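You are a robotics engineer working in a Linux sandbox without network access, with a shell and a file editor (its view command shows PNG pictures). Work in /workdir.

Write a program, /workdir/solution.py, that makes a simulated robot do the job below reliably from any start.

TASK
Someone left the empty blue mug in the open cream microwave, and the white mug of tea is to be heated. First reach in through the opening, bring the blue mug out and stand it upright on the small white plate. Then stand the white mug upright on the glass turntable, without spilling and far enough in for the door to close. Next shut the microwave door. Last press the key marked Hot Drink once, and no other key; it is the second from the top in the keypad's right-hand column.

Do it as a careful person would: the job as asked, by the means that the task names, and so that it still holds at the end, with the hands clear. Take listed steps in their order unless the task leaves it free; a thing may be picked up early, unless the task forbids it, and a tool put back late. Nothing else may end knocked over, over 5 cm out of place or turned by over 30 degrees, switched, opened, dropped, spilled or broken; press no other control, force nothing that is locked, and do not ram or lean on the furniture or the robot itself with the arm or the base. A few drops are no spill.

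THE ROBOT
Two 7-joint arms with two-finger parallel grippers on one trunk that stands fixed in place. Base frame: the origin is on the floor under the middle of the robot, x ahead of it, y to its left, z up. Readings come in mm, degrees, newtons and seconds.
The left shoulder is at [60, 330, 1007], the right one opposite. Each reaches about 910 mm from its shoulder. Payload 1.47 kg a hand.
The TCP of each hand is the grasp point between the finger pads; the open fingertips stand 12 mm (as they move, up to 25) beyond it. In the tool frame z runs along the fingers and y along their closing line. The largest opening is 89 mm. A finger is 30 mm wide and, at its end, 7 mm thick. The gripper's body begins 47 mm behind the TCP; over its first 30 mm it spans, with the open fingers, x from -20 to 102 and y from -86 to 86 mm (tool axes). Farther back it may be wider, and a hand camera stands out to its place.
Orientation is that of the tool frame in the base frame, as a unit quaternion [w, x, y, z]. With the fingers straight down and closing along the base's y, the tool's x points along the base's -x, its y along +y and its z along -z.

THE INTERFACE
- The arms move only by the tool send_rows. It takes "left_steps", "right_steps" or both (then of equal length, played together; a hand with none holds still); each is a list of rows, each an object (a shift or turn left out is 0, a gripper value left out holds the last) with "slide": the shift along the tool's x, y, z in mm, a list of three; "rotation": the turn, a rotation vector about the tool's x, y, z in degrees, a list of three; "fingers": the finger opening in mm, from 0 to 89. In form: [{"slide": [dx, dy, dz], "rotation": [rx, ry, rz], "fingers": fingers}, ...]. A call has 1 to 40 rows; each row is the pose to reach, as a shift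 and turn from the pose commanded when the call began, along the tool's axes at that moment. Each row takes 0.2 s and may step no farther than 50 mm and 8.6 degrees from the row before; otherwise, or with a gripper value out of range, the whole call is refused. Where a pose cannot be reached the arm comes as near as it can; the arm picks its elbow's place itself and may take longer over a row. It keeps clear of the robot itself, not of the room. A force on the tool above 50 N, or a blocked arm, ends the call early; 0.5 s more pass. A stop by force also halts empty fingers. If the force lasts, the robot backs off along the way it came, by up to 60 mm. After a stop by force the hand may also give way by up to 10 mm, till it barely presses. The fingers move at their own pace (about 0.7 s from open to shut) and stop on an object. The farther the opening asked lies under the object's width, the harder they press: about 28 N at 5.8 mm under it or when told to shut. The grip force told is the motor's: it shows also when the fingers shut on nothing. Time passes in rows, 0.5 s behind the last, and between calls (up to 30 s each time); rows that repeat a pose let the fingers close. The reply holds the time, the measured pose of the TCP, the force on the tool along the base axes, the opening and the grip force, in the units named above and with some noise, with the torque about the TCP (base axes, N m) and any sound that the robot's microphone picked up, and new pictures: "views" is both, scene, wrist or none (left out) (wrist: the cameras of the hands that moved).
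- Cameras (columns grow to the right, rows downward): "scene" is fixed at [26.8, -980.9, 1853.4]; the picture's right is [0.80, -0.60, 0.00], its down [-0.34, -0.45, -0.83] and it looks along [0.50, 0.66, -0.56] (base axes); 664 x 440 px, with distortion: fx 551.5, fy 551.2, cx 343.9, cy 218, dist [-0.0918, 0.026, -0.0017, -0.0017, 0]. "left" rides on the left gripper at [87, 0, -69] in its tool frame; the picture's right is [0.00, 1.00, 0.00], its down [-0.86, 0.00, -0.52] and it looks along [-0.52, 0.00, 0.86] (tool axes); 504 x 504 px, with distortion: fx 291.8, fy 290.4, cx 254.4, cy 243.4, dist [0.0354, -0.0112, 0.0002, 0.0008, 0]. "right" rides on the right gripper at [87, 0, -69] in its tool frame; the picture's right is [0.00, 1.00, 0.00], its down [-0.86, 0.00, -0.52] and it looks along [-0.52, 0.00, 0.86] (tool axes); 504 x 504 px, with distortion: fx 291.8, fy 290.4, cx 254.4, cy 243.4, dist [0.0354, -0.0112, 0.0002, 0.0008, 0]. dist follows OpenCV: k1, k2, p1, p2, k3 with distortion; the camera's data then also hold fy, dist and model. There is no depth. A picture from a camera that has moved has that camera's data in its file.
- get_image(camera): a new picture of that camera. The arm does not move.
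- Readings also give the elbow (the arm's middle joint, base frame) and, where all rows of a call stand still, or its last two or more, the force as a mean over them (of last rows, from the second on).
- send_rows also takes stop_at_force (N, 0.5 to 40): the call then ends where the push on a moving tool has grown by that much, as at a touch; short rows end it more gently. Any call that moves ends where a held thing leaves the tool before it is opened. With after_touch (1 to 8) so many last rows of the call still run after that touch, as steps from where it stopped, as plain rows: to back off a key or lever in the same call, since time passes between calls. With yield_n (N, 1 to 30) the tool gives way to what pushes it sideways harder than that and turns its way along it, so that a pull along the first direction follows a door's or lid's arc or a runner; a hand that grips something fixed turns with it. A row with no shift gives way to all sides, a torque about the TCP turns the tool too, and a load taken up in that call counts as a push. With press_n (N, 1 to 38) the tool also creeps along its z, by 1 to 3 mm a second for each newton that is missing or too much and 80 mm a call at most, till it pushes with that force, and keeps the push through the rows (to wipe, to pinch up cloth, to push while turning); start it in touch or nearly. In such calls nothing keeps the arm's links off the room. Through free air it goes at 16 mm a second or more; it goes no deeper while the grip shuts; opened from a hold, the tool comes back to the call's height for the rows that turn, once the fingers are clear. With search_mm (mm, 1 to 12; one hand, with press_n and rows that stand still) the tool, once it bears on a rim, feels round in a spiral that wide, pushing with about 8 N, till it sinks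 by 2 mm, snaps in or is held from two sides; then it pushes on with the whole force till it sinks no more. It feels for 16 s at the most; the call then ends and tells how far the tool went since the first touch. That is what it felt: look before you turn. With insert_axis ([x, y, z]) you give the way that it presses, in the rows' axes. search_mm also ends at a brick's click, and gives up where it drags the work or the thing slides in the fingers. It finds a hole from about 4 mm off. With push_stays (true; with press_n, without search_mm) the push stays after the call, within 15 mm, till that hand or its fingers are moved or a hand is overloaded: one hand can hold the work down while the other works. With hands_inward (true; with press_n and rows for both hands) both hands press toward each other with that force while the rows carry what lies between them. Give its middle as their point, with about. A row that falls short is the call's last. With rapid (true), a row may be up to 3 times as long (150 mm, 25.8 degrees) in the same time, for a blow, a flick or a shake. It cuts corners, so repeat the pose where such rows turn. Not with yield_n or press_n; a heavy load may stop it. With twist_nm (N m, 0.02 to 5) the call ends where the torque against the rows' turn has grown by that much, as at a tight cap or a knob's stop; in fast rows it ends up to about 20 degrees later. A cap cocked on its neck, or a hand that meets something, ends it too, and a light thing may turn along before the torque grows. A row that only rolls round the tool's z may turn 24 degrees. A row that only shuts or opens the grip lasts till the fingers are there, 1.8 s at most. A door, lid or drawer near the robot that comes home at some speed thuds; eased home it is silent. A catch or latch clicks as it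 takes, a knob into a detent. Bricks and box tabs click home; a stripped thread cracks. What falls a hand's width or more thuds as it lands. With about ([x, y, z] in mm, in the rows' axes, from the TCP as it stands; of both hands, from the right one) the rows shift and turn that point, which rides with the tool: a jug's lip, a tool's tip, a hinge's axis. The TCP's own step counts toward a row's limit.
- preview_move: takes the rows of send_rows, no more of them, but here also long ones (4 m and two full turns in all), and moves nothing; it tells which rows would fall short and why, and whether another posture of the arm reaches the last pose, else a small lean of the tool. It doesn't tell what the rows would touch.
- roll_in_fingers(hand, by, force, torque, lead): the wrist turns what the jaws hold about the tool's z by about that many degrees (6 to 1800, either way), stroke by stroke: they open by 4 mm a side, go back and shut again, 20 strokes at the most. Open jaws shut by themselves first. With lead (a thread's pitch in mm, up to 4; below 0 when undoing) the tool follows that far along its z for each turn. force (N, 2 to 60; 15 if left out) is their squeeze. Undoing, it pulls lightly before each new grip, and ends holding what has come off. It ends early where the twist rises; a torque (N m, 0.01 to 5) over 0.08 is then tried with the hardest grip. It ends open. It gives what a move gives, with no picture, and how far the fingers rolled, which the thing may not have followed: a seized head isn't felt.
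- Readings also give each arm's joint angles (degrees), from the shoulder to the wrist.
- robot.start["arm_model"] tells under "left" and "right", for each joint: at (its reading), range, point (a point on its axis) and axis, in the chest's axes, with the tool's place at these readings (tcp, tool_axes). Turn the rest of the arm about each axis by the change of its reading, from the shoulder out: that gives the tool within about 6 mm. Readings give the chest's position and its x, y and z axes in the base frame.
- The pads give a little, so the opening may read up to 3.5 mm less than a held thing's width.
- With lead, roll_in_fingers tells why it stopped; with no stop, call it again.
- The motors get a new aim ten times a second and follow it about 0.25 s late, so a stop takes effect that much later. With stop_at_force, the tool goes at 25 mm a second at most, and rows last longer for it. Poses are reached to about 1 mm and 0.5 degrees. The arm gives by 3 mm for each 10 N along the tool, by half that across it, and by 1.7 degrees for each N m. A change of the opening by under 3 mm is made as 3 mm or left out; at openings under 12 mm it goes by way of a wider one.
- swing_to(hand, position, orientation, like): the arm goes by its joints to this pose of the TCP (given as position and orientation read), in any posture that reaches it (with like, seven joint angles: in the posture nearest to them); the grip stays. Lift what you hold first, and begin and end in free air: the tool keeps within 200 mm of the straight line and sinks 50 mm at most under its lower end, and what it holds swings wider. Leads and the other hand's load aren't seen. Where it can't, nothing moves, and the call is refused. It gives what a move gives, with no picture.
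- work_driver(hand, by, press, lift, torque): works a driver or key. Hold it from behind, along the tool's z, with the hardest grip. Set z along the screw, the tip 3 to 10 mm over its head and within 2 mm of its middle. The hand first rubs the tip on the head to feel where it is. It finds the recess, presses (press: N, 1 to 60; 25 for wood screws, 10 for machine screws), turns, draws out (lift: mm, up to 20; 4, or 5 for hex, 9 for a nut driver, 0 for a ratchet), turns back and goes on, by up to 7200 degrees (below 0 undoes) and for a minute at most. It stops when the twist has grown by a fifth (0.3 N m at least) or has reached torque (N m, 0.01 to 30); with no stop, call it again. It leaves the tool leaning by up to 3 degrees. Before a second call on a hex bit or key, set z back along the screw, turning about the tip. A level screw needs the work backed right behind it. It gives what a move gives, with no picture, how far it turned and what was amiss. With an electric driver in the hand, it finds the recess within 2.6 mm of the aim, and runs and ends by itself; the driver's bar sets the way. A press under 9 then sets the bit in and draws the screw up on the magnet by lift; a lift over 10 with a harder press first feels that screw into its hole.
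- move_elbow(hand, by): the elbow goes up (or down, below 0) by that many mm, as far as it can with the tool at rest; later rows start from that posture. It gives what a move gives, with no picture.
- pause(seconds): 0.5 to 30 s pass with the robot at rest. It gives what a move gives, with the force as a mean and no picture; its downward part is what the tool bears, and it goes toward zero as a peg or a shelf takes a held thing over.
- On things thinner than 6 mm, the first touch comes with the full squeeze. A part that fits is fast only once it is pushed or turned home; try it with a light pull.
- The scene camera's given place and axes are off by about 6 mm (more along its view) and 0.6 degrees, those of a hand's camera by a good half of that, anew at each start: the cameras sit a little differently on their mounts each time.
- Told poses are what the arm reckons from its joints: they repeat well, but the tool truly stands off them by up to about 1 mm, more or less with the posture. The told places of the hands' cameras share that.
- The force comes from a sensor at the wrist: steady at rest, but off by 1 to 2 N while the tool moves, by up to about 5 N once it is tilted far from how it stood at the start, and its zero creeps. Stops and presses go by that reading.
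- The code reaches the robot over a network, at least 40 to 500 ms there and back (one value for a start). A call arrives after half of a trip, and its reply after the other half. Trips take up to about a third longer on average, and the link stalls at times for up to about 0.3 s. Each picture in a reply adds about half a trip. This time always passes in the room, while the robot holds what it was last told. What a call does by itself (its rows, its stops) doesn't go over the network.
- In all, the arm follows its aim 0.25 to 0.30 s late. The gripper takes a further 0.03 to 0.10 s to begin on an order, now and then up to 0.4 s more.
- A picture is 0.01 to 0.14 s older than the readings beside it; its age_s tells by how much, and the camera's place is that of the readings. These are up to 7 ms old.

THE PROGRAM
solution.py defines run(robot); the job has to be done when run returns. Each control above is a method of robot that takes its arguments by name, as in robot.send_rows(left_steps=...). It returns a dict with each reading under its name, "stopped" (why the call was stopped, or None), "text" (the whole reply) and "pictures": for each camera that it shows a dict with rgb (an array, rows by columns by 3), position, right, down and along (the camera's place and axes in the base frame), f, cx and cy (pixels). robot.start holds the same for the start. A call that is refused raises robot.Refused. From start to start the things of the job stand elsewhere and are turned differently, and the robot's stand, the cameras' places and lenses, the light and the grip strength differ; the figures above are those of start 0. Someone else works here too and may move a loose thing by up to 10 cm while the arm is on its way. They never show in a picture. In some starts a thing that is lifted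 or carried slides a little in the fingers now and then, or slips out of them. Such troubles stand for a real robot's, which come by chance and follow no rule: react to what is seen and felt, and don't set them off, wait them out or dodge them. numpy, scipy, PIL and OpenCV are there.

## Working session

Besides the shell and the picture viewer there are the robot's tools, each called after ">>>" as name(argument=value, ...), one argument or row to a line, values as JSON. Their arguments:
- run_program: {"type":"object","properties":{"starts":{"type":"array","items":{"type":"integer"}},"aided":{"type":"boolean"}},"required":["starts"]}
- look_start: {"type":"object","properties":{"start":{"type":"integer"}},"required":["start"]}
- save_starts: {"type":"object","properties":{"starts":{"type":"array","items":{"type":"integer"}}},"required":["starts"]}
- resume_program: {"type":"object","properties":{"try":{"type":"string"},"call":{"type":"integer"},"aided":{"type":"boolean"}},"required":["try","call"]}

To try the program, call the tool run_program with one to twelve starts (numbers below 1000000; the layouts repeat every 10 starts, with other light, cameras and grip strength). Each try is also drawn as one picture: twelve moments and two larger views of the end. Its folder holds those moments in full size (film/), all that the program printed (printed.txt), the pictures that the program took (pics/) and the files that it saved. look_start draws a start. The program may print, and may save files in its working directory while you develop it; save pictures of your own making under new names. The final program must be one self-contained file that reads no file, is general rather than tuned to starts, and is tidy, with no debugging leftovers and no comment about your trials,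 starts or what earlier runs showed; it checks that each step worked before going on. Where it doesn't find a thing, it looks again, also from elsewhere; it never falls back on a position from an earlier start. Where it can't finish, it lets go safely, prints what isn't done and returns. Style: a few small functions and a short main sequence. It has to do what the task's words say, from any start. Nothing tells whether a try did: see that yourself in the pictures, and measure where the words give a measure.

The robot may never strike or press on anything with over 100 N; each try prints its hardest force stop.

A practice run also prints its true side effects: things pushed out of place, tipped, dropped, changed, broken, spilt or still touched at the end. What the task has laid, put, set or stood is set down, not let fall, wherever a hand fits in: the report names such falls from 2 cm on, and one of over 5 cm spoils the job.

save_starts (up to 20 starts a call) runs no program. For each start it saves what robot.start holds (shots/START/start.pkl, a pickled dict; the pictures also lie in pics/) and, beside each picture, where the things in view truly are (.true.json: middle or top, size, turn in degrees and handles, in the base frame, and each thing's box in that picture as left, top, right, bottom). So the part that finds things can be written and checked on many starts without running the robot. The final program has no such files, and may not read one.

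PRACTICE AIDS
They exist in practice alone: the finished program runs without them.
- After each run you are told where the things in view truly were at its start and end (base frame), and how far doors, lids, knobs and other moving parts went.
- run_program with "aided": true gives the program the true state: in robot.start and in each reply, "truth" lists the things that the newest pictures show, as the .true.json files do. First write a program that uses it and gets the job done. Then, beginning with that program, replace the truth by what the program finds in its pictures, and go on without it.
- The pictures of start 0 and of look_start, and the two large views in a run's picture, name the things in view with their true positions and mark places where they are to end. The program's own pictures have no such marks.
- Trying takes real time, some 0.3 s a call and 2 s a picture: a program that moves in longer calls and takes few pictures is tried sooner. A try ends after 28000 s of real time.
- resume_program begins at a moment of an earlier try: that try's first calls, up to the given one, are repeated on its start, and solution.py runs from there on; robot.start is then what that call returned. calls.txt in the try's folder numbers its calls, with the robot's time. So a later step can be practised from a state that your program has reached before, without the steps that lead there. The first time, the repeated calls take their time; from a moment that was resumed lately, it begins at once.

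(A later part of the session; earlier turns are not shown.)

>>> run_program(
  starts=[20,21,23,25,26,28,19],
  aided=true,
)

```text
start 20: the program ran to its end; ended at 318 s after 148 calls; force stops 0; side effects: none; picture: runs/014_start20/film.png
truly, at the start (base frame, mm): mug middle [813.0, 244.0, 996.0], turned -160.0 degrees; side plate middle [796.0, -323.0, 880.0], turned -83.0 degrees; mug middle [552.0, -201.0, 917.0], turned -118.0 degrees; microwave door middle [537.0, 447.0, 1039.0], turned to 90.0 degrees (shut 0.0, open 100.0); hot drink key middle [714.0, -17.0, 1068.0], slid to -0.0 (shut 0.0, open 1.0); power level key middle [715.0, 20.0, 1096.0], slid to -0.0 (shut 0.0, open 1.0); one key middle [715.0, 34.0, 1076.0], slid to -0.0 (shut 0.0, open 1.0); two key middle [715.0, 20.0, 1076.0], slid to -0.0 (shut 0.0, open 1.0); four key middle [715.0, 34.0, 1056.0], slid to -0.0 (shut 0.0, open 1.0); three key middle [714.0, 6.0, 1076.0], slid to -0.0 (shut 0.0, open 1.0); five key middle [715.0, 20.0, 1056.0], slid to -0.0 (shut 0.0, open 1.0); seven key middle [715.0, 34.0, 1035.0], slid to -0.0 (shut 0.0, open 1.0); reheat key middle [714.0, -17.0, 1094.0], slid to -0.0 (shut 0.0, open 1.0); six key middle [714.0, 6.0, 1056.0], slid to -0.0 (shut 0.0, open 1.0); eight key middle [715.0, 20.0, 1035.0], slid to -0.0 (shut 0.0, open 1.0); timer key middle [715.0, 34.0, 1014.0], slid to -0.0 (shut 0.0, open 1.0)
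truly, at the end (base frame, mm): mug middle [788.0, -312.0, 924.0], turned 150.0 degrees; side plate middle [796.0, -323.0, 880.0], turned -83.0 degrees; mug middle [873.0, 223.0, 996.0], turned -22.0 degrees; microwave door middle [738.0, 254.0, 1039.0], turned to 0.0 degrees (shut 0.0, open 100.0); hot drink key middle [714.0, -17.0, 1068.0], slid to -0.0 (shut 0.0, open 1.0)
truly, parts that move: microwave door turns from 0 (shut) to 100 (open) degrees: 90 at the start, -0 to 90 on the way, 0 at the end; hot drink key slides from 0 (shut) to 1 (open) mm: -0 at the start, -0 to -0 on the way, -0 at the end; power level key slides from 0 (shut) to 1 (open) mm: -0 at the start, -0 to -0 on the way, -0 at the end; one key slides from 0 (shut) to 1 (open) mm: -0 at the start, -0 to -0 on the way, -0 at the end; two key slides from 0 (shut) to 1 (open) mm: -0 at the start, -0 to -0 on the way, -0 at the end; four key slides from 0 (shut) to 1 (open) mm: -0 at the start, -0 to -0 on the way, -0 at the end; three key slides from 0 (shut) to 1 (open) mm: -0 at the start, -0 to -0 on the way, -0 at the end; five key slides from 0 (shut) to 1 (open) mm: -0 at the start, -0 to -0 on the way, -0 at the end

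start 21: the program ran to its end; ended at 364 s after 189 calls; force stops 0; side effects: none; picture: runs/014_start21/film.png
truly, at the start (base frame, mm): mug middle [763.0, 294.0, 996.0], turned -160.0 degrees; side plate middle [763.0, -216.0, 880.0], turned 73.0 degrees; mug middle [523.0, -187.0, 917.0], turned 126.0 degrees; microwave door middle [487.0, 497.0, 1039.0], turned to 90.0 degrees (shut 0.0, open 100.0); hot drink key middle [664.0, 33.0, 1068.0], slid to -0.0 (shut 0.0, open 1.0); reheat key middle [664.0, 33.0, 1094.0], slid to -0.0 (shut 0.0, open 1.0); power level key middle [665.0, 70.0, 1096.0], slid to -0.0 (shut 0.0, open 1.0); three key middle [664.0, 56.0, 1076.0], slid to -0.0 (shut 0.0, open 1.0); two key middle [665.0, 70.0, 1076.0], slid to -0.0 (shut 0.0, open 1.0); soup key middle [664.0, 33.0, 1045.0], slid to -0.0 (shut 0.0, open 1.0); one key middle [665.0, 84.0, 1076.0], slid to -0.0 (shut 0.0, open 1.0); six key middle [664.0, 56.0, 1056.0], slid to -0.0 (shut 0.0, open 1.0); five key middle [665.0, 70.0, 1056.0], slid to -0.0 (shut 0.0, open 1.0); four key middle [665.0, 84.0, 1056.0], slid to -0.0 (shut 0.0, open 1.0); nine key middle [664.0, 56.0, 1035.0], slid to -0.0 (shut 0.0, open 1.0); baked potato key middle [664.0, 33.0, 1023.0], slid to -0.0 (shut 0.0, open 1.0)
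truly, at the end (base frame, mm): mug middle [736.0, -207.0, 924.0], turned 150.0 degrees; side plate middle [763.0, -216.0, 880.0], turned 73.0 degrees; mug middle [523.0, -187.0, 917.0], turned 126.0 degrees; microwave door middle [487.0, 497.0, 1039.0], turned to 90.0 degrees (shut 0.0, open 100.0); baked potato key middle [664.0, 33.0, 1023.0], slid to -0.0 (shut 0.0, open 1.0); ready meal key middle [664.0, 33.0, 1000.0], slid to -0.0 (shut 0.0, open 1.0); soup key middle [664.0, 33.0, 1045.0], slid to -0.0 (shut 0.0, open 1.0); oats key middle [664.0, 33.0, 977.0], slid to -0.0 (shut 0.0, open 1.0); steam veg key middle [664.0, 33.0, 954.0], slid to -0.0 (shut 0.0, open 1.0); melt key middle [664.0, 33.0, 931.0], slid to -0.0 (shut 0.0, open 1.0); reheat key middle [664.0, 33.0, 1094.0], slid to -0.0 (shut 0.0, open 1.0); clock key middle [664.0, 56.0, 1014.0], slid to -0.0 (shut 0.0, open 1.0); nine key middle [664.0, 56.0, 1035.0], slid to -0.0 (shut 0.0, open 1.0); six key middle [664.0, 56.0, 1056.0], slid to -0.0 (shut 0.0, open 1.0); keep warm key middle [665.0, 59.0, 972.0], slid to -0.0 (shut 0.0, open 1.0); zero key middle [665.0, 70.0, 1014.0], slid to -0.0 (shut 0.0, open 1.0)
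truly, parts that move: microwave door turns from 0 (shut) to 100 (open) degrees: 90 at the start, 90 to 90 on the way, 90 at the end; hot drink key slides from 0 (shut) to 1 (open) mm: -0 at the start, -0 to -0 on the way, -0 at the end; reheat key slides from 0 (shut) to 1 (open) mm: -0 at the start, -0 to -0 on the way, -0 at the end; power level key slides from 0 (shut) to 1 (open) mm: -0 at the start, -0 to -0 on the way, -0 at the end; three key slides from 0 (shut) to 1 (open) mm: -0 at the start, -0 to -0 on the way, -0 at the end; two key slides from 0 (shut) to 1 (open) mm: -0 at the start, -0 to -0 on the way, -0 at the end; soup key slides from 0 (shut) to 1 (open) mm: -0 at the start, -0 to -0 on the way, -0 at the end; one key slides from 0 (shut) to 1 (open) mm: -0 at the start, -0 to -0 on the way, -0 at the end
Stopped: the blue mug does not stay where it belongs. Not done: stand the blue mug on the plate; stand the white mug on the turntable; shut the door; press Hot Drink; draw the hand back

start 23: the program ran to its end; ended at 350 s after 149 calls; force stops 0; side effects: none; picture: runs/014_start23/film.png
truly, at the start (base frame, mm): mug middle [863.0, 294.0, 996.0], turned -160.0 degrees; side plate middle [830.0, -226.0, 880.0], turned -180.0 degrees; mug middle [610.0, -171.0, 917.0], turned 142.0 degrees; microwave door middle [587.0, 497.0, 1039.0], turned to 90.0 degrees (shut 0.0, open 100.0); hot drink key middle [764.0, 33.0, 1068.0], slid to -0.0 (shut 0.0, open 1.0); reheat key middle [764.0, 33.0, 1094.0], slid to -0.0 (shut 0.0, open 1.0); power level key middle [765.0, 70.0, 1096.0], slid to -0.0 (shut 0.0, open 1.0); three key middle [764.0, 56.0, 1076.0], slid to -0.0 (shut 0.0, open 1.0)
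truly, at the end (base frame, mm): mug middle [810.0, -215.0, 924.0], turned 150.0 degrees; side plate middle [830.0, -226.0, 880.0], turned -180.0 degrees; mug middle [925.0, 282.0, 996.0], turned -1.0 degrees; microwave door middle [788.0, 304.0, 1039.0], turned to 0.0 degrees (shut 0.0, open 100.0); hot drink key middle [764.0, 33.0, 1068.0], slid to -0.0 (shut 0.0, open 1.0)
truly, parts that move: microwave door turns from 0 (shut) to 100 (open) degrees: 90 at the start, -0 to 90 on the way, 0 at the end; hot drink key slides from 0 (shut) to 1 (open) mm: -0 at the start, -0 to -0 on the way, -0 at the end; reheat key slides from 0 (shut) to 1 (open) mm: -0 at the start, -0 to -0 on the way, -0 at the end; power level key slides from 0 (shut) to 1 (open) mm: -0 at the start, -0 to -0 on the way, -0 at the end; three key slides from 0 (shut) to 1 (open) mm: -0 at the start, -0 to -0 on the way, -0 at the end; one key slides from 0 (shut) to 1 (open) mm: -0 at the start, -0 to -0 on the way, -0 at the end; two key slides from 0 (shut) to 1 (open) mm: -0 at the start, -0 to -0 on the way, -0 at the end; four key slides from 0 (shut) to 1 (open) mm: -0 at the start, -0 to -0 on the way, -0 at the end

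start 25: the program ran to its end; ended at 47 s after 26 calls; force stops 0; side effects: none; picture: runs/014_start25/film.png
truly, at the start (base frame, mm): mug middle [863.0, 194.0, 996.0], turned -160.0 degrees; side plate middle [961.0, -299.0, 880.0], turned 107.0 degrees; mug middle [746.0, -202.0, 917.0], turned 77.0 degrees; microwave door middle [587.0, 397.0, 1039.0], turned to 90.0 degrees (shut 0.0, open 100.0); hot drink key middle [764.0, -67.0, 1068.0], slid to -0.0 (shut 0.0, open 1.0); reheat key middle [764.0, -67.0, 1094.0], slid to -0.0 (shut 0.0, open 1.0); power level key middle [765.0, -30.0, 1096.0], slid to -0.0 (shut 0.0, open 1.0); three key middle [764.0, -44.0, 1076.0], slid to -0.0 (shut 0.0, open 1.0); two key middle [765.0, -30.0, 1076.0], slid to -0.0 (shut 0.0, open 1.0); one key middle [765.0, -16.0, 1076.0], slid to -0.0 (shut 0.0, open 1.0); soup key middle [764.0, -67.0, 1045.0], slid to -0.0 (shut 0.0, open 1.0); six key middle [764.0, -44.0, 1056.0], slid to -0.0 (shut 0.0, open 1.0)
truly, at the end (base frame, mm): mug middle [943.0, 192.0, 996.0], turned -155.0 degrees; side plate middle [961.0, -299.0, 880.0], turned 107.0 degrees; mug middle [746.0, -202.0, 917.0], turned 77.0 degrees; microwave door middle [587.0, 397.0, 1039.0], turned to 90.0 degrees (shut 0.0, open 100.0); hot drink key middle [764.0, -67.0, 1068.0], slid to -0.0 (shut 0.0, open 1.0); reheat key middle [764.0, -67.0, 1094.0], slid to -0.0 (shut 0.0, open 1.0); soup key middle [764.0, -67.0, 1045.0], slid to -0.0 (shut 0.0, open 1.0); baked potato key middle [764.0, -67.0, 1023.0], slid to -0.0 (shut 0.0, open 1.0); ready meal key middle [764.0, -67.0, 1000.0], slid to -0.0 (shut 0.0, open 1.0); oats key middle [764.0, -67.0, 977.0], slid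 to -0.0 (shut 0.0, open 1.0); six key middle [764.0, -44.0, 1056.0], slid to -0.0 (shut 0.0, open 1.0); steam veg key middle [764.0, -67.0, 954.0], slid to -0.0 (shut 0.0, open 1.0); clock key middle [764.0, -44.0, 1014.0], slid to -0.0 (shut 0.0, open 1.0); power level key middle [765.0, -30.0, 1096.0], slid to -0.0 (shut 0.0, open 1.0); melt key middle [764.0, -67.0, 931.0], slid to -0.0 (shut 0.0, open 1.0); zero key middle [765.0, -30.0, 1014.0], slid to -0.0 (shut 0.0, open 1.0)
truly, parts that move: microwave door turns from 0 (shut) to 100 (open) degrees: 90 at the start, 90 to 90 on the way, 90 at the end; hot drink key slides from 0 (shut) to 1 (open) mm: -0 at the start, -0 to -0 on the way, -0 at the end; reheat key slides from 0 (shut) to 1 (open) mm: -0 at the start, -0 to -0 on the way, -0 at the end; power level key slides from 0 (shut) to 1 (open) mm: -0 at the start, -0 to -0 on the way, -0 at the end; three key slides from 0 (shut) to 1 (open) mm: -0 at the start, -0 to -0 on the way, -0 at the end; two key slides from 0 (shut) to 1 (open) mm: -0 at the start, -0 to -0 on the way, -0 at the end; one key slides from 0 (shut) to 1 (open) mm: -0 at the start, -0 to -0 on the way, -0 at the end; soup key slides from 0 (shut) to 1 (open) mm: -0 at the start, -0 to -0 on the way, -0 at the end
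Stopped: no way found to move the mug. Not done: stand the blue mug on the plate; stand the white mug on the turntable; shut the door; press Hot Drink; draw the hand back

start 26: the program ran to its end; ended at 335 s after 139 calls; force stops 0; side effects: none; picture: runs/014_start26/film.png
truly, at the start (base frame, mm): mug middle [763.0, 194.0, 996.0], turned -160.0 degrees; side plate middle [943.0, -307.0, 880.0], turned 78.0 degrees; mug middle [580.0, -130.0, 917.0], turned -127.0 degrees; microwave door middle [487.0, 397.0, 1039.0], turned to 90.0 degrees (shut 0.0, open 100.0); hot drink key middle [664.0, -67.0, 1068.0], slid to -0.0 (shut 0.0, open 1.0); reheat key middle [664.0, -67.0, 1094.0], slid to -0.0 (shut 0.0, open 1.0); power level key middle [665.0, -30.0, 1096.0], slid to -0.0 (shut 0.0, open 1.0); three key middle [664.0, -44.0, 1076.0], slid to -0.0 (shut 0.0, open 1.0); two key middle [665.0, -30.0, 1076.0], slid to -0.0 (shut 0.0, open 1.0); one key middle [665.0, -16.0, 1076.0], slid to -0.0 (shut 0.0, open 1.0); soup key middle [664.0, -67.0, 1045.0], slid to -0.0 (shut 0.0, open 1.0); six key middle [664.0, -44.0, 1056.0], slid to -0.0 (shut 0.0, open 1.0); five key middle [665.0, -30.0, 1056.0], slid to -0.0 (shut 0.0, open 1.0); four key middle [665.0, -16.0, 1056.0], slid to -0.0 (shut 0.0, open 1.0); nine key middle [664.0, -44.0, 1035.0], slid to -0.0 (shut 0.0, open 1.0); baked potato key middle [664.0, -67.0, 1023.0], slid to -0.0 (shut 0.0, open 1.0)
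truly, at the end (base frame, mm): mug middle [922.0, -308.0, 924.0], turned -180.0 degrees; side plate middle [943.0, -307.0, 880.0], turned 78.0 degrees; mug middle [823.0, 174.0, 996.0], turned -30.0 degrees; microwave turntable top [842.0, 207.0, 948.0], turned -90.0 degrees; microwave door middle [688.0, 204.0, 1039.0], turned to 0.0 degrees (shut 0.0, open 100.0); hot drink key middle [664.0, -67.0, 1068.0], slid to -0.0 (shut 0.0, open 1.0); left wall cupboard door middle [659.0, 225.0, 1758.0], turned to 0.0 degrees (shut 0.0, open 108.0)
truly, parts that move: microwave door turns from 0 (shut) to 100 (open) degrees: 90 at the start, -0 to 90 on the way, 0 at the end; hot drink key slides from 0 (shut) to 1 (open) mm: -0 at the start, -0 to -0 on the way, -0 at the end; reheat key slides from 0 (shut) to 1 (open) mm: -0 at the start, -0 to -0 on the way, -0 at the end; power level key slides from 0 (shut) to 1 (open) mm: -0 at the start, -0 to -0 on the way, -0 at the end; three key slides from 0 (shut) to 1 (open) mm: -0 at the start, -0 to -0 on the way, -0 at the end; two key slides from 0 (shut) to 1 (open) mm: -0 at the start, -0 to -0 on the way, -0 at the end; one key slides from 0 (shut) to 1 (open) mm: -0 at the start, -0 to -0 on the way, -0 at the end; soup key slides from 0 (shut) to 1 (open) mm: -0 at the start, -0 to -0 on the way, -0 at the end

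start 28: the program ran to its end; ended at 222 s after 101 calls; force stops 0; side effects: none; picture: runs/014_start28/film.png
truly, at the start (base frame, mm): mug middle [473.0, 748.0, 996.0], turned -115.0 degrees; side plate middle [915.0, 371.0, 880.0], turned -114.0 degrees; mug middle [565.0, 324.0, 917.0], turned 113.0 degrees; microwave door middle [134.0, 696.0, 1039.0], turned to 90.0 degrees (shut 0.0, open 100.0); hot drink key middle [587.0, 493.0, 1068.0], slid to -0.0 (shut 0.0, open 1.0); one key middle [552.0, 530.0, 1076.0], slid to -0.0 (shut 0.0, open 1.0)
truly, at the end (base frame, mm): mug middle [902.0, 365.0, 924.0], turned -150.0 degrees; side plate middle [915.0, 371.0, 880.0], turned -114.0 degrees; mug middle [355.0, 686.0, 917.0], turned 98.0 degrees; microwave door middle [134.0, 696.0, 1039.0], turned to 90.0 degrees (shut 0.0, open 100.0); oats key middle [587.0, 493.0, 977.0], slid to -0.0 (shut 0.0, open 1.0); steam veg key middle [587.0, 493.0, 954.0], slid to -0.0 (shut 0.0, open 1.0); melt key middle [587.0, 493.0, 931.0], slid to -0.0 (shut 0.0, open 1.0); start key middle [562.0, 520.0, 951.0], slid to -0.0 (shut 0.0, open 1.0); stop key middle [562.0, 520.0, 930.0], slid to -0.0 (shut 0.0, open 1.0); microwave middle [552.0, 773.0, 1024.0], turned -46.0 degrees
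truly, parts that move: microwave door turns from 0 (shut) to 100 (open) degrees: 90 at the start, 90 to 90 on the way, 90 at the end; hot drink key slides from 0 (shut) to 1 (open) mm: -0 at the start, -0 to -0 on the way, -0 at the end; one key slides from 0 (shut) to 1 (open) mm: -0 at the start, -0 to -0 on the way, -0 at the end; power level key slides from 0 (shut) to 1 (open) mm: -0 at the start, -0 to -0 on the way, -0 at the end; two key slides from 0 (shut) to 1 (open) mm: -0 at the start, -0 to -0 on the way, -0 at the end; reheat key slides from 0 (shut) to 1 (open) mm: -0 at the start, -0 to -0 on the way, -0 at the end; three key slides from 0 (shut) to 1 (open) mm: -0 at the start, -0 to -0 on the way, -0 at the end; four key slides from 0 (shut) to 1 (open) mm: -0 at the start, -0 to -0 on the way, -0 at the end
Taking a new hold: no way on with the mug
Stopped: no way found to move the mug. Not done: stand the white mug on the turntable; shut the door; press Hot Drink; draw the hand back

start 19: the program ran to its end; ended at 155 s after 81 calls; force stops 1, the hardest at 74 N; side effects: microwave is still touched; picture: runs/014_start19/film.png
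truly, at the start (base frame, mm): mug middle [763.0, 294.0, 996.0], turned -160.0 degrees; side plate middle [935.0, -266.0, 880.0], turned -176.0 degrees; mug middle [574.0, -90.0, 917.0], turned -97.0 degrees; microwave door middle [487.0, 497.0, 1039.0], turned to 90.0 degrees (shut 0.0, open 100.0); hot drink key middle [664.0, 33.0, 1068.0], slid to -0.0 (shut 0.0, open 1.0); reheat key middle [664.0, 33.0, 1094.0], slid to -0.0 (shut 0.0, open 1.0); power level key middle [665.0, 70.0, 1096.0], slid to -0.0 (shut 0.0, open 1.0); three key middle [664.0, 56.0, 1076.0], slid to -0.0 (shut 0.0, open 1.0); two key middle [665.0, 70.0, 1076.0], slid to -0.0 (shut 0.0, open 1.0); soup key middle [664.0, 33.0, 1045.0], slid to -0.0 (shut 0.0, open 1.0); six key middle [664.0, 56.0, 1056.0], slid to -0.0 (shut 0.0, open 1.0); one key middle [665.0, 84.0, 1076.0], slid to -0.0 (shut 0.0, open 1.0); five key middle [665.0, 70.0, 1056.0], slid to -0.0 (shut 0.0, open 1.0); nine key middle [664.0, 56.0, 1035.0], slid to -0.0 (shut 0.0, open 1.0); four key middle [665.0, 84.0, 1056.0], slid to -0.0 (shut 0.0, open 1.0); baked potato key middle [664.0, 33.0, 1023.0], slid to -0.0 (shut 0.0, open 1.0)
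truly, at the end (base frame, mm): mug middle [582.0, -224.0, 917.0], turned 154.0 degrees; side plate middle [935.0, -266.0, 880.0], turned -176.0 degrees; mug middle [574.0, -90.0, 917.0], turned -97.0 degrees; microwave turntable top [842.0, 307.0, 948.0], turned -90.0 degrees; microwave door middle [487.0, 497.0, 1039.0], turned to 90.0 degrees (shut 0.0, open 100.0); power level key middle [665.0, 70.0, 1096.0], slid to -0.0 (shut 0.0, open 1.0); one key middle [665.0, 84.0, 1076.0], slid to -0.0 (shut 0.0, open 1.0); two key middle [665.0, 70.0, 1076.0], slid to -0.0 (shut 0.0, open 1.0); four key middle [665.0, 84.0, 1056.0], slid to -0.0 (shut 0.0, open 1.0); five key middle [665.0, 70.0, 1056.0], slid to -0.0 (shut 0.0, open 1.0); six key middle [664.0, 56.0, 1056.0], slid to -0.0 (shut 0.0, open 1.0); seven key middle [665.0, 84.0, 1035.0], slid to -0.0 (shut 0.0, open 1.0); eight key middle [665.0, 70.0, 1035.0], slid to -0.0 (shut 0.0, open 1.0); soup key middle [664.0, 33.0, 1045.0], slid to -0.0 (shut 0.0, open 1.0); nine key middle [664.0, 56.0, 1035.0], slid to -0.0 (shut 0.0, open 1.0); timer key middle [665.0, 84.0, 1014.0], slid to -0.0 (shut 0.0, open 1.0)
truly, parts that move: microwave door turns from 0 (shut) to 100 (open) degrees: 90 at the start, 90 to 90 on the way, 90 at the end; hot drink key slides from 0 (shut) to 1 (open) mm: -0 at the start, -0 to -0 on the way, -0 at the end; reheat key slides from 0 (shut) to 1 (open) mm: -0 at the start, -0 to -0 on the way, -0 at the end; power level key slides from 0 (shut) to 1 (open) mm: -0 at the start, -0 to -0 on the way, -0 at the end; three key slides from 0 (shut) to 1 (open) mm: -0 at the start, -0 to -0 on the way, -0 at the end; two key slides from 0 (shut) to 1 (open) mm: -0 at the start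, -0 to -0 on the way, -0 at the end; soup key slides from 0 (shut) to 1 (open) mm: -0 at the start, -0 to -0 on the way, -0 at the end; six key slides from 0 (shut) to 1 (open) mm: -0 at the start, -0 to -0 on the way, -0 at the end
Stopped: stopped (right hand): the force on the tool passed its limit at 74 N (the readings are from after the stop); the commanded pose is now the measured one. Not done: stand the blue mug on the plate; stand the white mug on the turntable; shut the door; press Hot Drink; draw the hand back
```

```bash
cd /workdir && ls && cat build.sh tr.sh sm.sh fk.sh && cat src/1_geom.py src/3_arm.py
```

```text
build.sh
data.py
dev.py
fake.py
fing.py
fk.sh
gaps.py
hv.py
lib0.py
m1.py
m2.py
m3.py
m4.py
pics
plantest.py
runs
set5.pkl
shots
sm.sh
solution.py
src
start0
t.py
t1.py
t2.py
t3.py
t4.py
t5.py
tab.py
tr.sh
vis.py
viz
#!/bin/bash
cd /workdir; cat src/[1-9]_*.py > solution.py; [ "$1" = final ] || cat src/devlog.py >> solution.py; python -c "import ast;ast.parse(open('solution.py').read())"; wc -l solution.py
sed 's/  */ /g; s/stopped in row \([0-9]*\) ([a-z]* TOUCH/touch\1/; s/\[ /[/g; s/stops so far: [0-9]*//' /workdir/runs/$1/trace.txt | cut -c1-${2:-170}
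bash /workdir/tr.sh $1 200 | grep -E "plan|hang|leant|no route|REFUS|heard|left the|limit" | sed 's/.*# no route.*/./; s/^\([0-9]*\) s.* w [0-9.]* [0-9.]*/<\1>/; s/; the commanded.*//; s/\.0000*[0-9]*//; s/\.9999*[0-9]*//' | tr '\n' ' ' | sed 's/# plan/\n/g; s/# hang//g; s/  */ /g'; echo
export OMP_NUM_THREADS=1; cd /workdir; (python fake.py "$1" "$3" "${4:-pass}" > /tmp/a.txt 2>&1 & python fake.py "$2" "$3" "${4:-pass}" > /tmp/b.txt 2>&1; wait); cat /tmp/a.txt /tmp/b.txt | sed 's/  */ /g; s/\[ /[/g'
"""Swap the mugs in the microwave, shut its door and press Hot Drink.

Things are found by fitting their outlines to the edges in the hand cameras'
pictures. Once the microwave is found, everything is reckoned in its frame:
origin on the floor under the hinge, x into the oven, y to the left (mm, degrees).
"""
from collections import namedtuple
from itertools import islice

import cv2
import numpy as np
from scipy.spatial.transform import Rotation, Slerp

COUNTER, TURNTABLE = 870, 948           # heights that a mug stands on
PLATE_WELL, PLATE_RIM, PLATE_RADIUS = 9, 20, 100
MUG_RADIUS, MUG_HEIGHT = 40, 95
OPEN, TIP = 89, 25                      # full opening; shut fingertips beyond the TCP
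NAIL = (13, 0, TIP, 1)                  # their upper edge, in the tool frame
READY = np.array([0, -45, 0, 110, 0, 58, 0.])   # joints: hand high and drawn in
ROOMY = [(-80, -55, 0, 40, -150, -80, -170), (80, 70, 0, 145, 150, 100, 170)]   # joints: from, to

# Solids to keep off: x from, to; y from, to; z from, to; radius added all round.
FURNITURE = [
    (-200, 400, -600, 90, 0, COUNTER, 0),           # counter
    (-450, 400, -2000, -590, 0, COUNTER, 0),        # its deeper part
    (-170, 400, -2000, -930, 0, 1000, 0),           # groceries
    (380, 500, -2000, 90, 0, 2500, 0),              # wall
    (-90, 400, -800, 90, 1420, 2500, 0),            # wall cupboard
    (-200, 400, 85, 800, 0, 2500, 0),               # tall cupboard
    (-20, 320, -500, -395, COUNTER, 1185, 0),       # microwave: keypad block
    (15, 320, -395, -365, COUNTER, 1185, 0),        # right wall
    (15, 320, -365, 0, COUNTER, 937, 0),            # floor
    (10, 320, -365, 0, 1150, 1185, 0),              # roof
    (10, 320, -22, 22, COUNTER, 1185, 0),           # left wall
    (160, 160, -192, -192, 0, TURNTABLE + 2, 128),  # turntable
]
DOOR_OPEN = [(-395, 10, -22, 22, 895, 1185, 0), (-390, -372, -45, 0, 955, 1120, 0)]     # with hooks
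DOOR_SHUT = [(-20, 20, -395, 0, 895, 1185, 0)]
UNSEEN = [(300, 2000, -2000, 2000, 0, 1185, 0)]     # in the robot's frame, until the oven is found
# Balls that cover the hand: x, y, z in the tool frame, radius.
HAND = np.array([(0, 45, -5, 20), (0, -45, -5, 20), (0, 60, -55, 28), (0, -60, -55, 28),
                 (2, 22, -88, 38), (2, -22, -88, 38), (92, 0, -76, 20), (0, 0, -140, 48),
                 (0, 0, -200, 45), (0, 0, -255, 52)], float)


class Trouble(Exception):
    """A step did not work."""


# ---------------------------------------------------------------- geometry

def xyz(*parts):
    return np.stack(np.broadcast_arrays(*parts), -1).astype(float)


def combinations(*choices):
    return [grid.ravel() for grid in np.meshgrid(*choices, indexing="ij")]


def unit(vectors):
    return vectors / (np.linalg.norm(vectors, axis=-1, keepdims=True) + 1e-9)


def frame(position, yaw=0, pitch=0, roll=0):
    """4 x 4 pose, or an array of them."""
    position, angles = np.broadcast_arrays(position, xyz(yaw, pitch, roll))
    pose = np.tile(np.eye(4), position.shape[:-1] + (1, 1))
    turn = Rotation.from_euler("ZYX", np.array(angles).reshape(-1, 3), degrees=True)
    pose[..., :3, :3] = turn.as_matrix().reshape(position.shape + (3,))
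    pose[..., :3, 3] = position
    return pose


def pointing(target, yaw, pitch, distance=0):
    """Tool pose, camera uppermost, that points at the target from a distance."""
    return frame(target, yaw, pitch) @ frame(xyz(-distance, 0, 0), 180, -90)


def heading(vector):
    return np.degrees(np.arctan2(vector[..., 1], vector[..., 0]))


def placed(poses, points):
    """The same points under each of N poses."""
    flat = points.reshape(-1, 3) @ poses[:, :3, :3].swapaxes(1, 2) + poses[:, None, :3, 3]
    return flat.reshape((len(poses),) + points.shape)


def between(start, end, step, turn=6):
    """Evenly spaced poses after start, up to and including end."""
    turns = Rotation.from_matrix([start[:3, :3], end[:3, :3]])
    shift = end[:3, 3] - start[:3, 3]
    angle = np.degrees((turns[0].inv() * turns[1]).magnitude())
    count = int(max(np.linalg.norm(shift) / step, angle / turn)) + 1
    share = np.arange(1, count + 1) / count
    poses = frame(start[:3, 3] + share[:, None] * shift)
    poses[:, :3, :3] = Slerp([0, 1], turns)(share).as_matrix()
    return poses


def stretches(count):
    """The rows of a long way, in runs of a few."""
    return np.array_split(np.arange(count), count // 9 + 1)


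def clearance(centres, radii, solids):
    """Smallest gap between each set of balls and the solids."""
    solids = np.array(solids, float)
    centres = centres[..., None, :]
    out = np.maximum(solids[:, 0:6:2] - centres, centres - solids[:, 1:6:2]).clip(0)
    aside = (np.hypot(out[..., 0], out[..., 1]) - solids[:, 6]).clip(0)
    return (np.hypot(aside, out[..., 2]).min(-1) - radii).min(-1)


# ---------------------------------------------------------------- one arm

class Arm:
    """One arm with its hand camera. `base` is the robot's pose in the working frame."""

    def __init__(self, robot, side):
        self.robot, self.side, self.reply, self.clicks = robot, side, robot.start, 0
        self.base, self.camera_shift = np.eye(4), np.zeros(3)
        self.random = np.random.default_rng(0)
        model = robot.start["arm_model"][side]
        self.zero, self.limits = np.array(model["at"]), np.array(model["range"]).T
        self.axes = unit(np.array(model["axis"]))
        self.points = np.add(model["point"], robot.start["chest position"])
        self.tool = self.pose()
        elbow, wrist = self.points[3], self.points[5]
        forearm = self.axes[4] * np.sign(self.axes[4] @ (elbow - wrist))
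        self.balls = np.array([elbow, elbow] + [wrist + d * forearm for d in (90, 170, 260, 250)])
        self.balls += np.outer((-40, 65, 0, 0, 0, 62), self.axes[3])    # cover elbow and forearm

    def order(self, control, **arguments):
        """Call one of the robot's controls; tells why it stopped, if it did."""
        self.reply = control(**arguments)
        self.clicks += "click" in self.reply["text"]
        return self.reply["stopped"]

    def read(self, name):
        return np.array(self.reply[f"{self.side}_{name}"])

    def pose(self):
        pose = frame(self.read("position"))
        pose[:3, :3] = Rotation.from_quat(np.roll(self.read("orientation"), -1)).as_matrix()
        return self.base @ pose

    def shoulder(self):
        return self.base[:3] @ np.r_[self.points[0], 1]

    def links(self, joints):
        """How each link has moved at N postures, and the N tool poses."""
        link, links = self.base, []
        for axis, point, angle in zip(self.axes, self.points, np.radians(joints - self.zero).T):
            step = np.tile(np.eye(4), (len(joints), 1, 1))
            step[:, :3, :3] = Rotation.from_rotvec(angle[:, None] * axis).as_matrix()
            step[:, :3, 3] = point - step[:, :3, :3] @ point
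            link = link @ step
            links.append(link)
        return np.array(links), link @ self.tool

    def solve(self, poses, bend):
        """Elbow-up postures for N poses, the wrist bent up (-1) or down (1); NaN if none."""
        joints = np.tile([0, 10 - 15 * bend, 0, 110, 0, 55. * bend, 0], (len(poses), 1))
        azimuth = heading(poses[:, :3, 3] - 200 * poses[:, :3, 2] - self.shoulder())
        joints[:, 0] = (azimuth - heading(self.base[:, 0])) * self.axes[0, 2]
        for _ in range(25):
            links, tool = self.links(joints)
            axes = np.einsum("jnab,jb->nja", links[..., :3, :3], self.axes)
            points = np.einsum("jnab,jb->nja", links[..., :3, :], np.c_[self.points, np.ones(7)])
            effect = np.dstack([np.cross(axes, tool[:, None, :3, 3] - points) / 300, axes])
            effect[:, 2] = 0
            turn = Rotation.from_matrix(poses[:, :3, :3] @ tool[:, :3, :3].swapaxes(1, 2))
            miss = np.hstack([(poses - tool)[:, :3, 3] / 300, turn.as_rotvec()])
            step = np.linalg.solve(effect @ effect.swapaxes(1, 2) + 1e-4 * np.eye(7),
                                   effect @ miss[..., None])[..., 0]
            step /= np.maximum(1, 2.5 * abs(step).max(1, keepdims=True))
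            joints = (joints + np.degrees(step) + 178) % 360 - 178
        joints[(abs(miss).max(1) > 0.003) | (bend * joints[:, 5] < -10)] = np.nan
        return joints

    def room(self, joints, solids):
        """Gap between the arm and the solids at N postures."""
        links, tool = self.links(joints)
        wrist = self.points[5] + np.outer([-35, 35], self.axes[5])
        centres = np.hstack([placed(tool, HAND[:, :3]), placed(links[3], self.balls),
                             placed(links[4], wrist)])
        return clearance(centres, np.r_[HAND[:, 3], 65, 60, 55, 55, 65, 58, 56, 56], solids)

    def strain(self, joints, solids):
        """How awkward each of N postures is; infinite if it can't be taken."""
        failed, joints = np.isnan(joints[:, 0]), np.nan_to_num(joints)
        gap = self.room(joints, solids)
        slack = np.minimum(joints - self.limits[0], self.limits[1] - joints).min(1)
        slack = np.minimum(slack, joints[:, 3] - 25)
        lacks = xyz((35 - gap) / 15, (15 - gap) / 4, (30 - slack) / 12, 1.25 - abs(joints[:, 5]) / 20)
        strain = (lacks.clip(0) ** 2).sum(1) + ((joints[:, [4, 6]] / (90, 150)) ** 2).sum(1)
        return np.where(failed | (gap < 3) | (slack < 7), np.inf, strain)

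    def hop(self, joints, pose=None):
        """Go by the joints to a nearby posture, or to the pose that it stands for."""
        pose = np.linalg.inv(self.base) @ (self.links(joints[None])[1][0] if pose is None else pose)
        turn = np.roll(Rotation.from_matrix(pose[:3, :3]).as_quat(), 1)
        if self.order(self.robot.swing_to, hand=self.side, position=pose[:3, 3].tolist(),
                      orientation=turn.tolist(), like=joints.tolist()):
            raise Trouble(self.reply["stopped"])

    def free_way(self, goal, solids):
        """A short way to a posture that keeps off the solids, by way of two other postures."""
        now = self.read("joint angles")
        ends, shape = np.array([now, goal]), (240, 2, 7)
        scatter = np.array([25, 20, 0, 30, 30, 30, 0.])
        detours = (READY - ends) * (np.arange(7) > 0) + self.random.normal(0, scatter, shape)
        vias = ends + detours * self.random.uniform(-0.4, 1, (240, 2, 1)).clip(0)
        for _ in range(6):
            vias = vias.clip(np.minimum(ends, ROOMY[0]), np.maximum(ends, ROOMY[1]))
            ways = np.hstack([[[now]] * 240, vias, [[goal]] * 240])
            gaps = self.room(np.linspace(ways[:, :-1], ways[:, 1:], 16, axis=2).reshape(-1, 7),
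                             solids).reshape(240, 3, 16)
            turns = abs(np.diff(ways, axis=1))[..., :6].max(2)
            length = turns * (1 + ((50 - gaps).clip(0) ** 2).mean(2) / 100) + 15 * (turns > 1)
            order = np.argsort(length.sum(1) - 25 * gaps.min((1, 2)).clip(max=25))
            gaps = gaps[order[0]].ravel()
            if gaps.min() > min(25, gaps[0] - 3, gaps[-1] - 3):
                break
            vias = np.tile(vias[order[:12]], (20, 1, 1))
            vias[12:] += self.random.normal(0, scatter / 2, shape)[12:]
        if gaps.min() < min(3, gaps[0] - 3):
            raise Trouble(f"no free way for the {self.side} arm")
        return ways[order[0]]

    def swing(self, goal, solids, pose=None):
        """Take the empty hand to a posture, or to the pose that it stands for."""
        for _ in range(4):
            way, hops = self.free_way(goal, solids), []
            for a, b in zip(way, way[1:]):
                hops += list(np.linspace(a, b, int(abs(b - a)[:6].max() / 50 + 1.99))[1:])
            try:
                for joints in hops[:-1]:
                    self.hop(joints)
                return self.hop(goal, pose)
            except self.robot.Refused:
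                continue
        raise Trouble(f"the {self.side} arm is in its own way")

    def follow(self, poses, **options):
        """Take the tool through the poses, a row each; tells why it stopped, if it did."""
        for first in range(0, len(poses), 40):
            steps = np.linalg.inv(self.pose()) @ poses[first:first + 40]
            turns = Rotation.from_matrix(steps[:, :3, :3]).as_rotvec(degrees=True)
            rows = [{"slide": step[:3, 3].tolist(), "rotation": turn.tolist()}
                    for step, turn in zip(steps, turns)]
            if self.order(self.robot.send_rows, **{self.side + "_steps": rows}, **options):
                break
        return self.reply["stopped"]

    def line(self, pose, step=20, **options):
        return self.follow(between(self.pose(), pose, step), **options)

    def glide(self, poses, posture, **options):
        """Follow part of a planned way, then bring the elbow back if it has strayed."""
        if self.follow(poses, **options):
            raise Trouble(self.reply["stopped"])
        if abs(self.read("joint angles") - posture).max() > 10:
            self.hop(posture, poses[-1])

    def grip(self, opening):
        self.order(self.robot.send_rows, **{self.side + "_steps": [{"fingers": opening}]})
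        return self.read("gripper_width")

    def look(self):
        picture = self.robot.get_image(camera=self.side)["pictures"][self.side]
        return View(picture, self.base, self.pose()[:3, :3] @ self.camera_shift)
```

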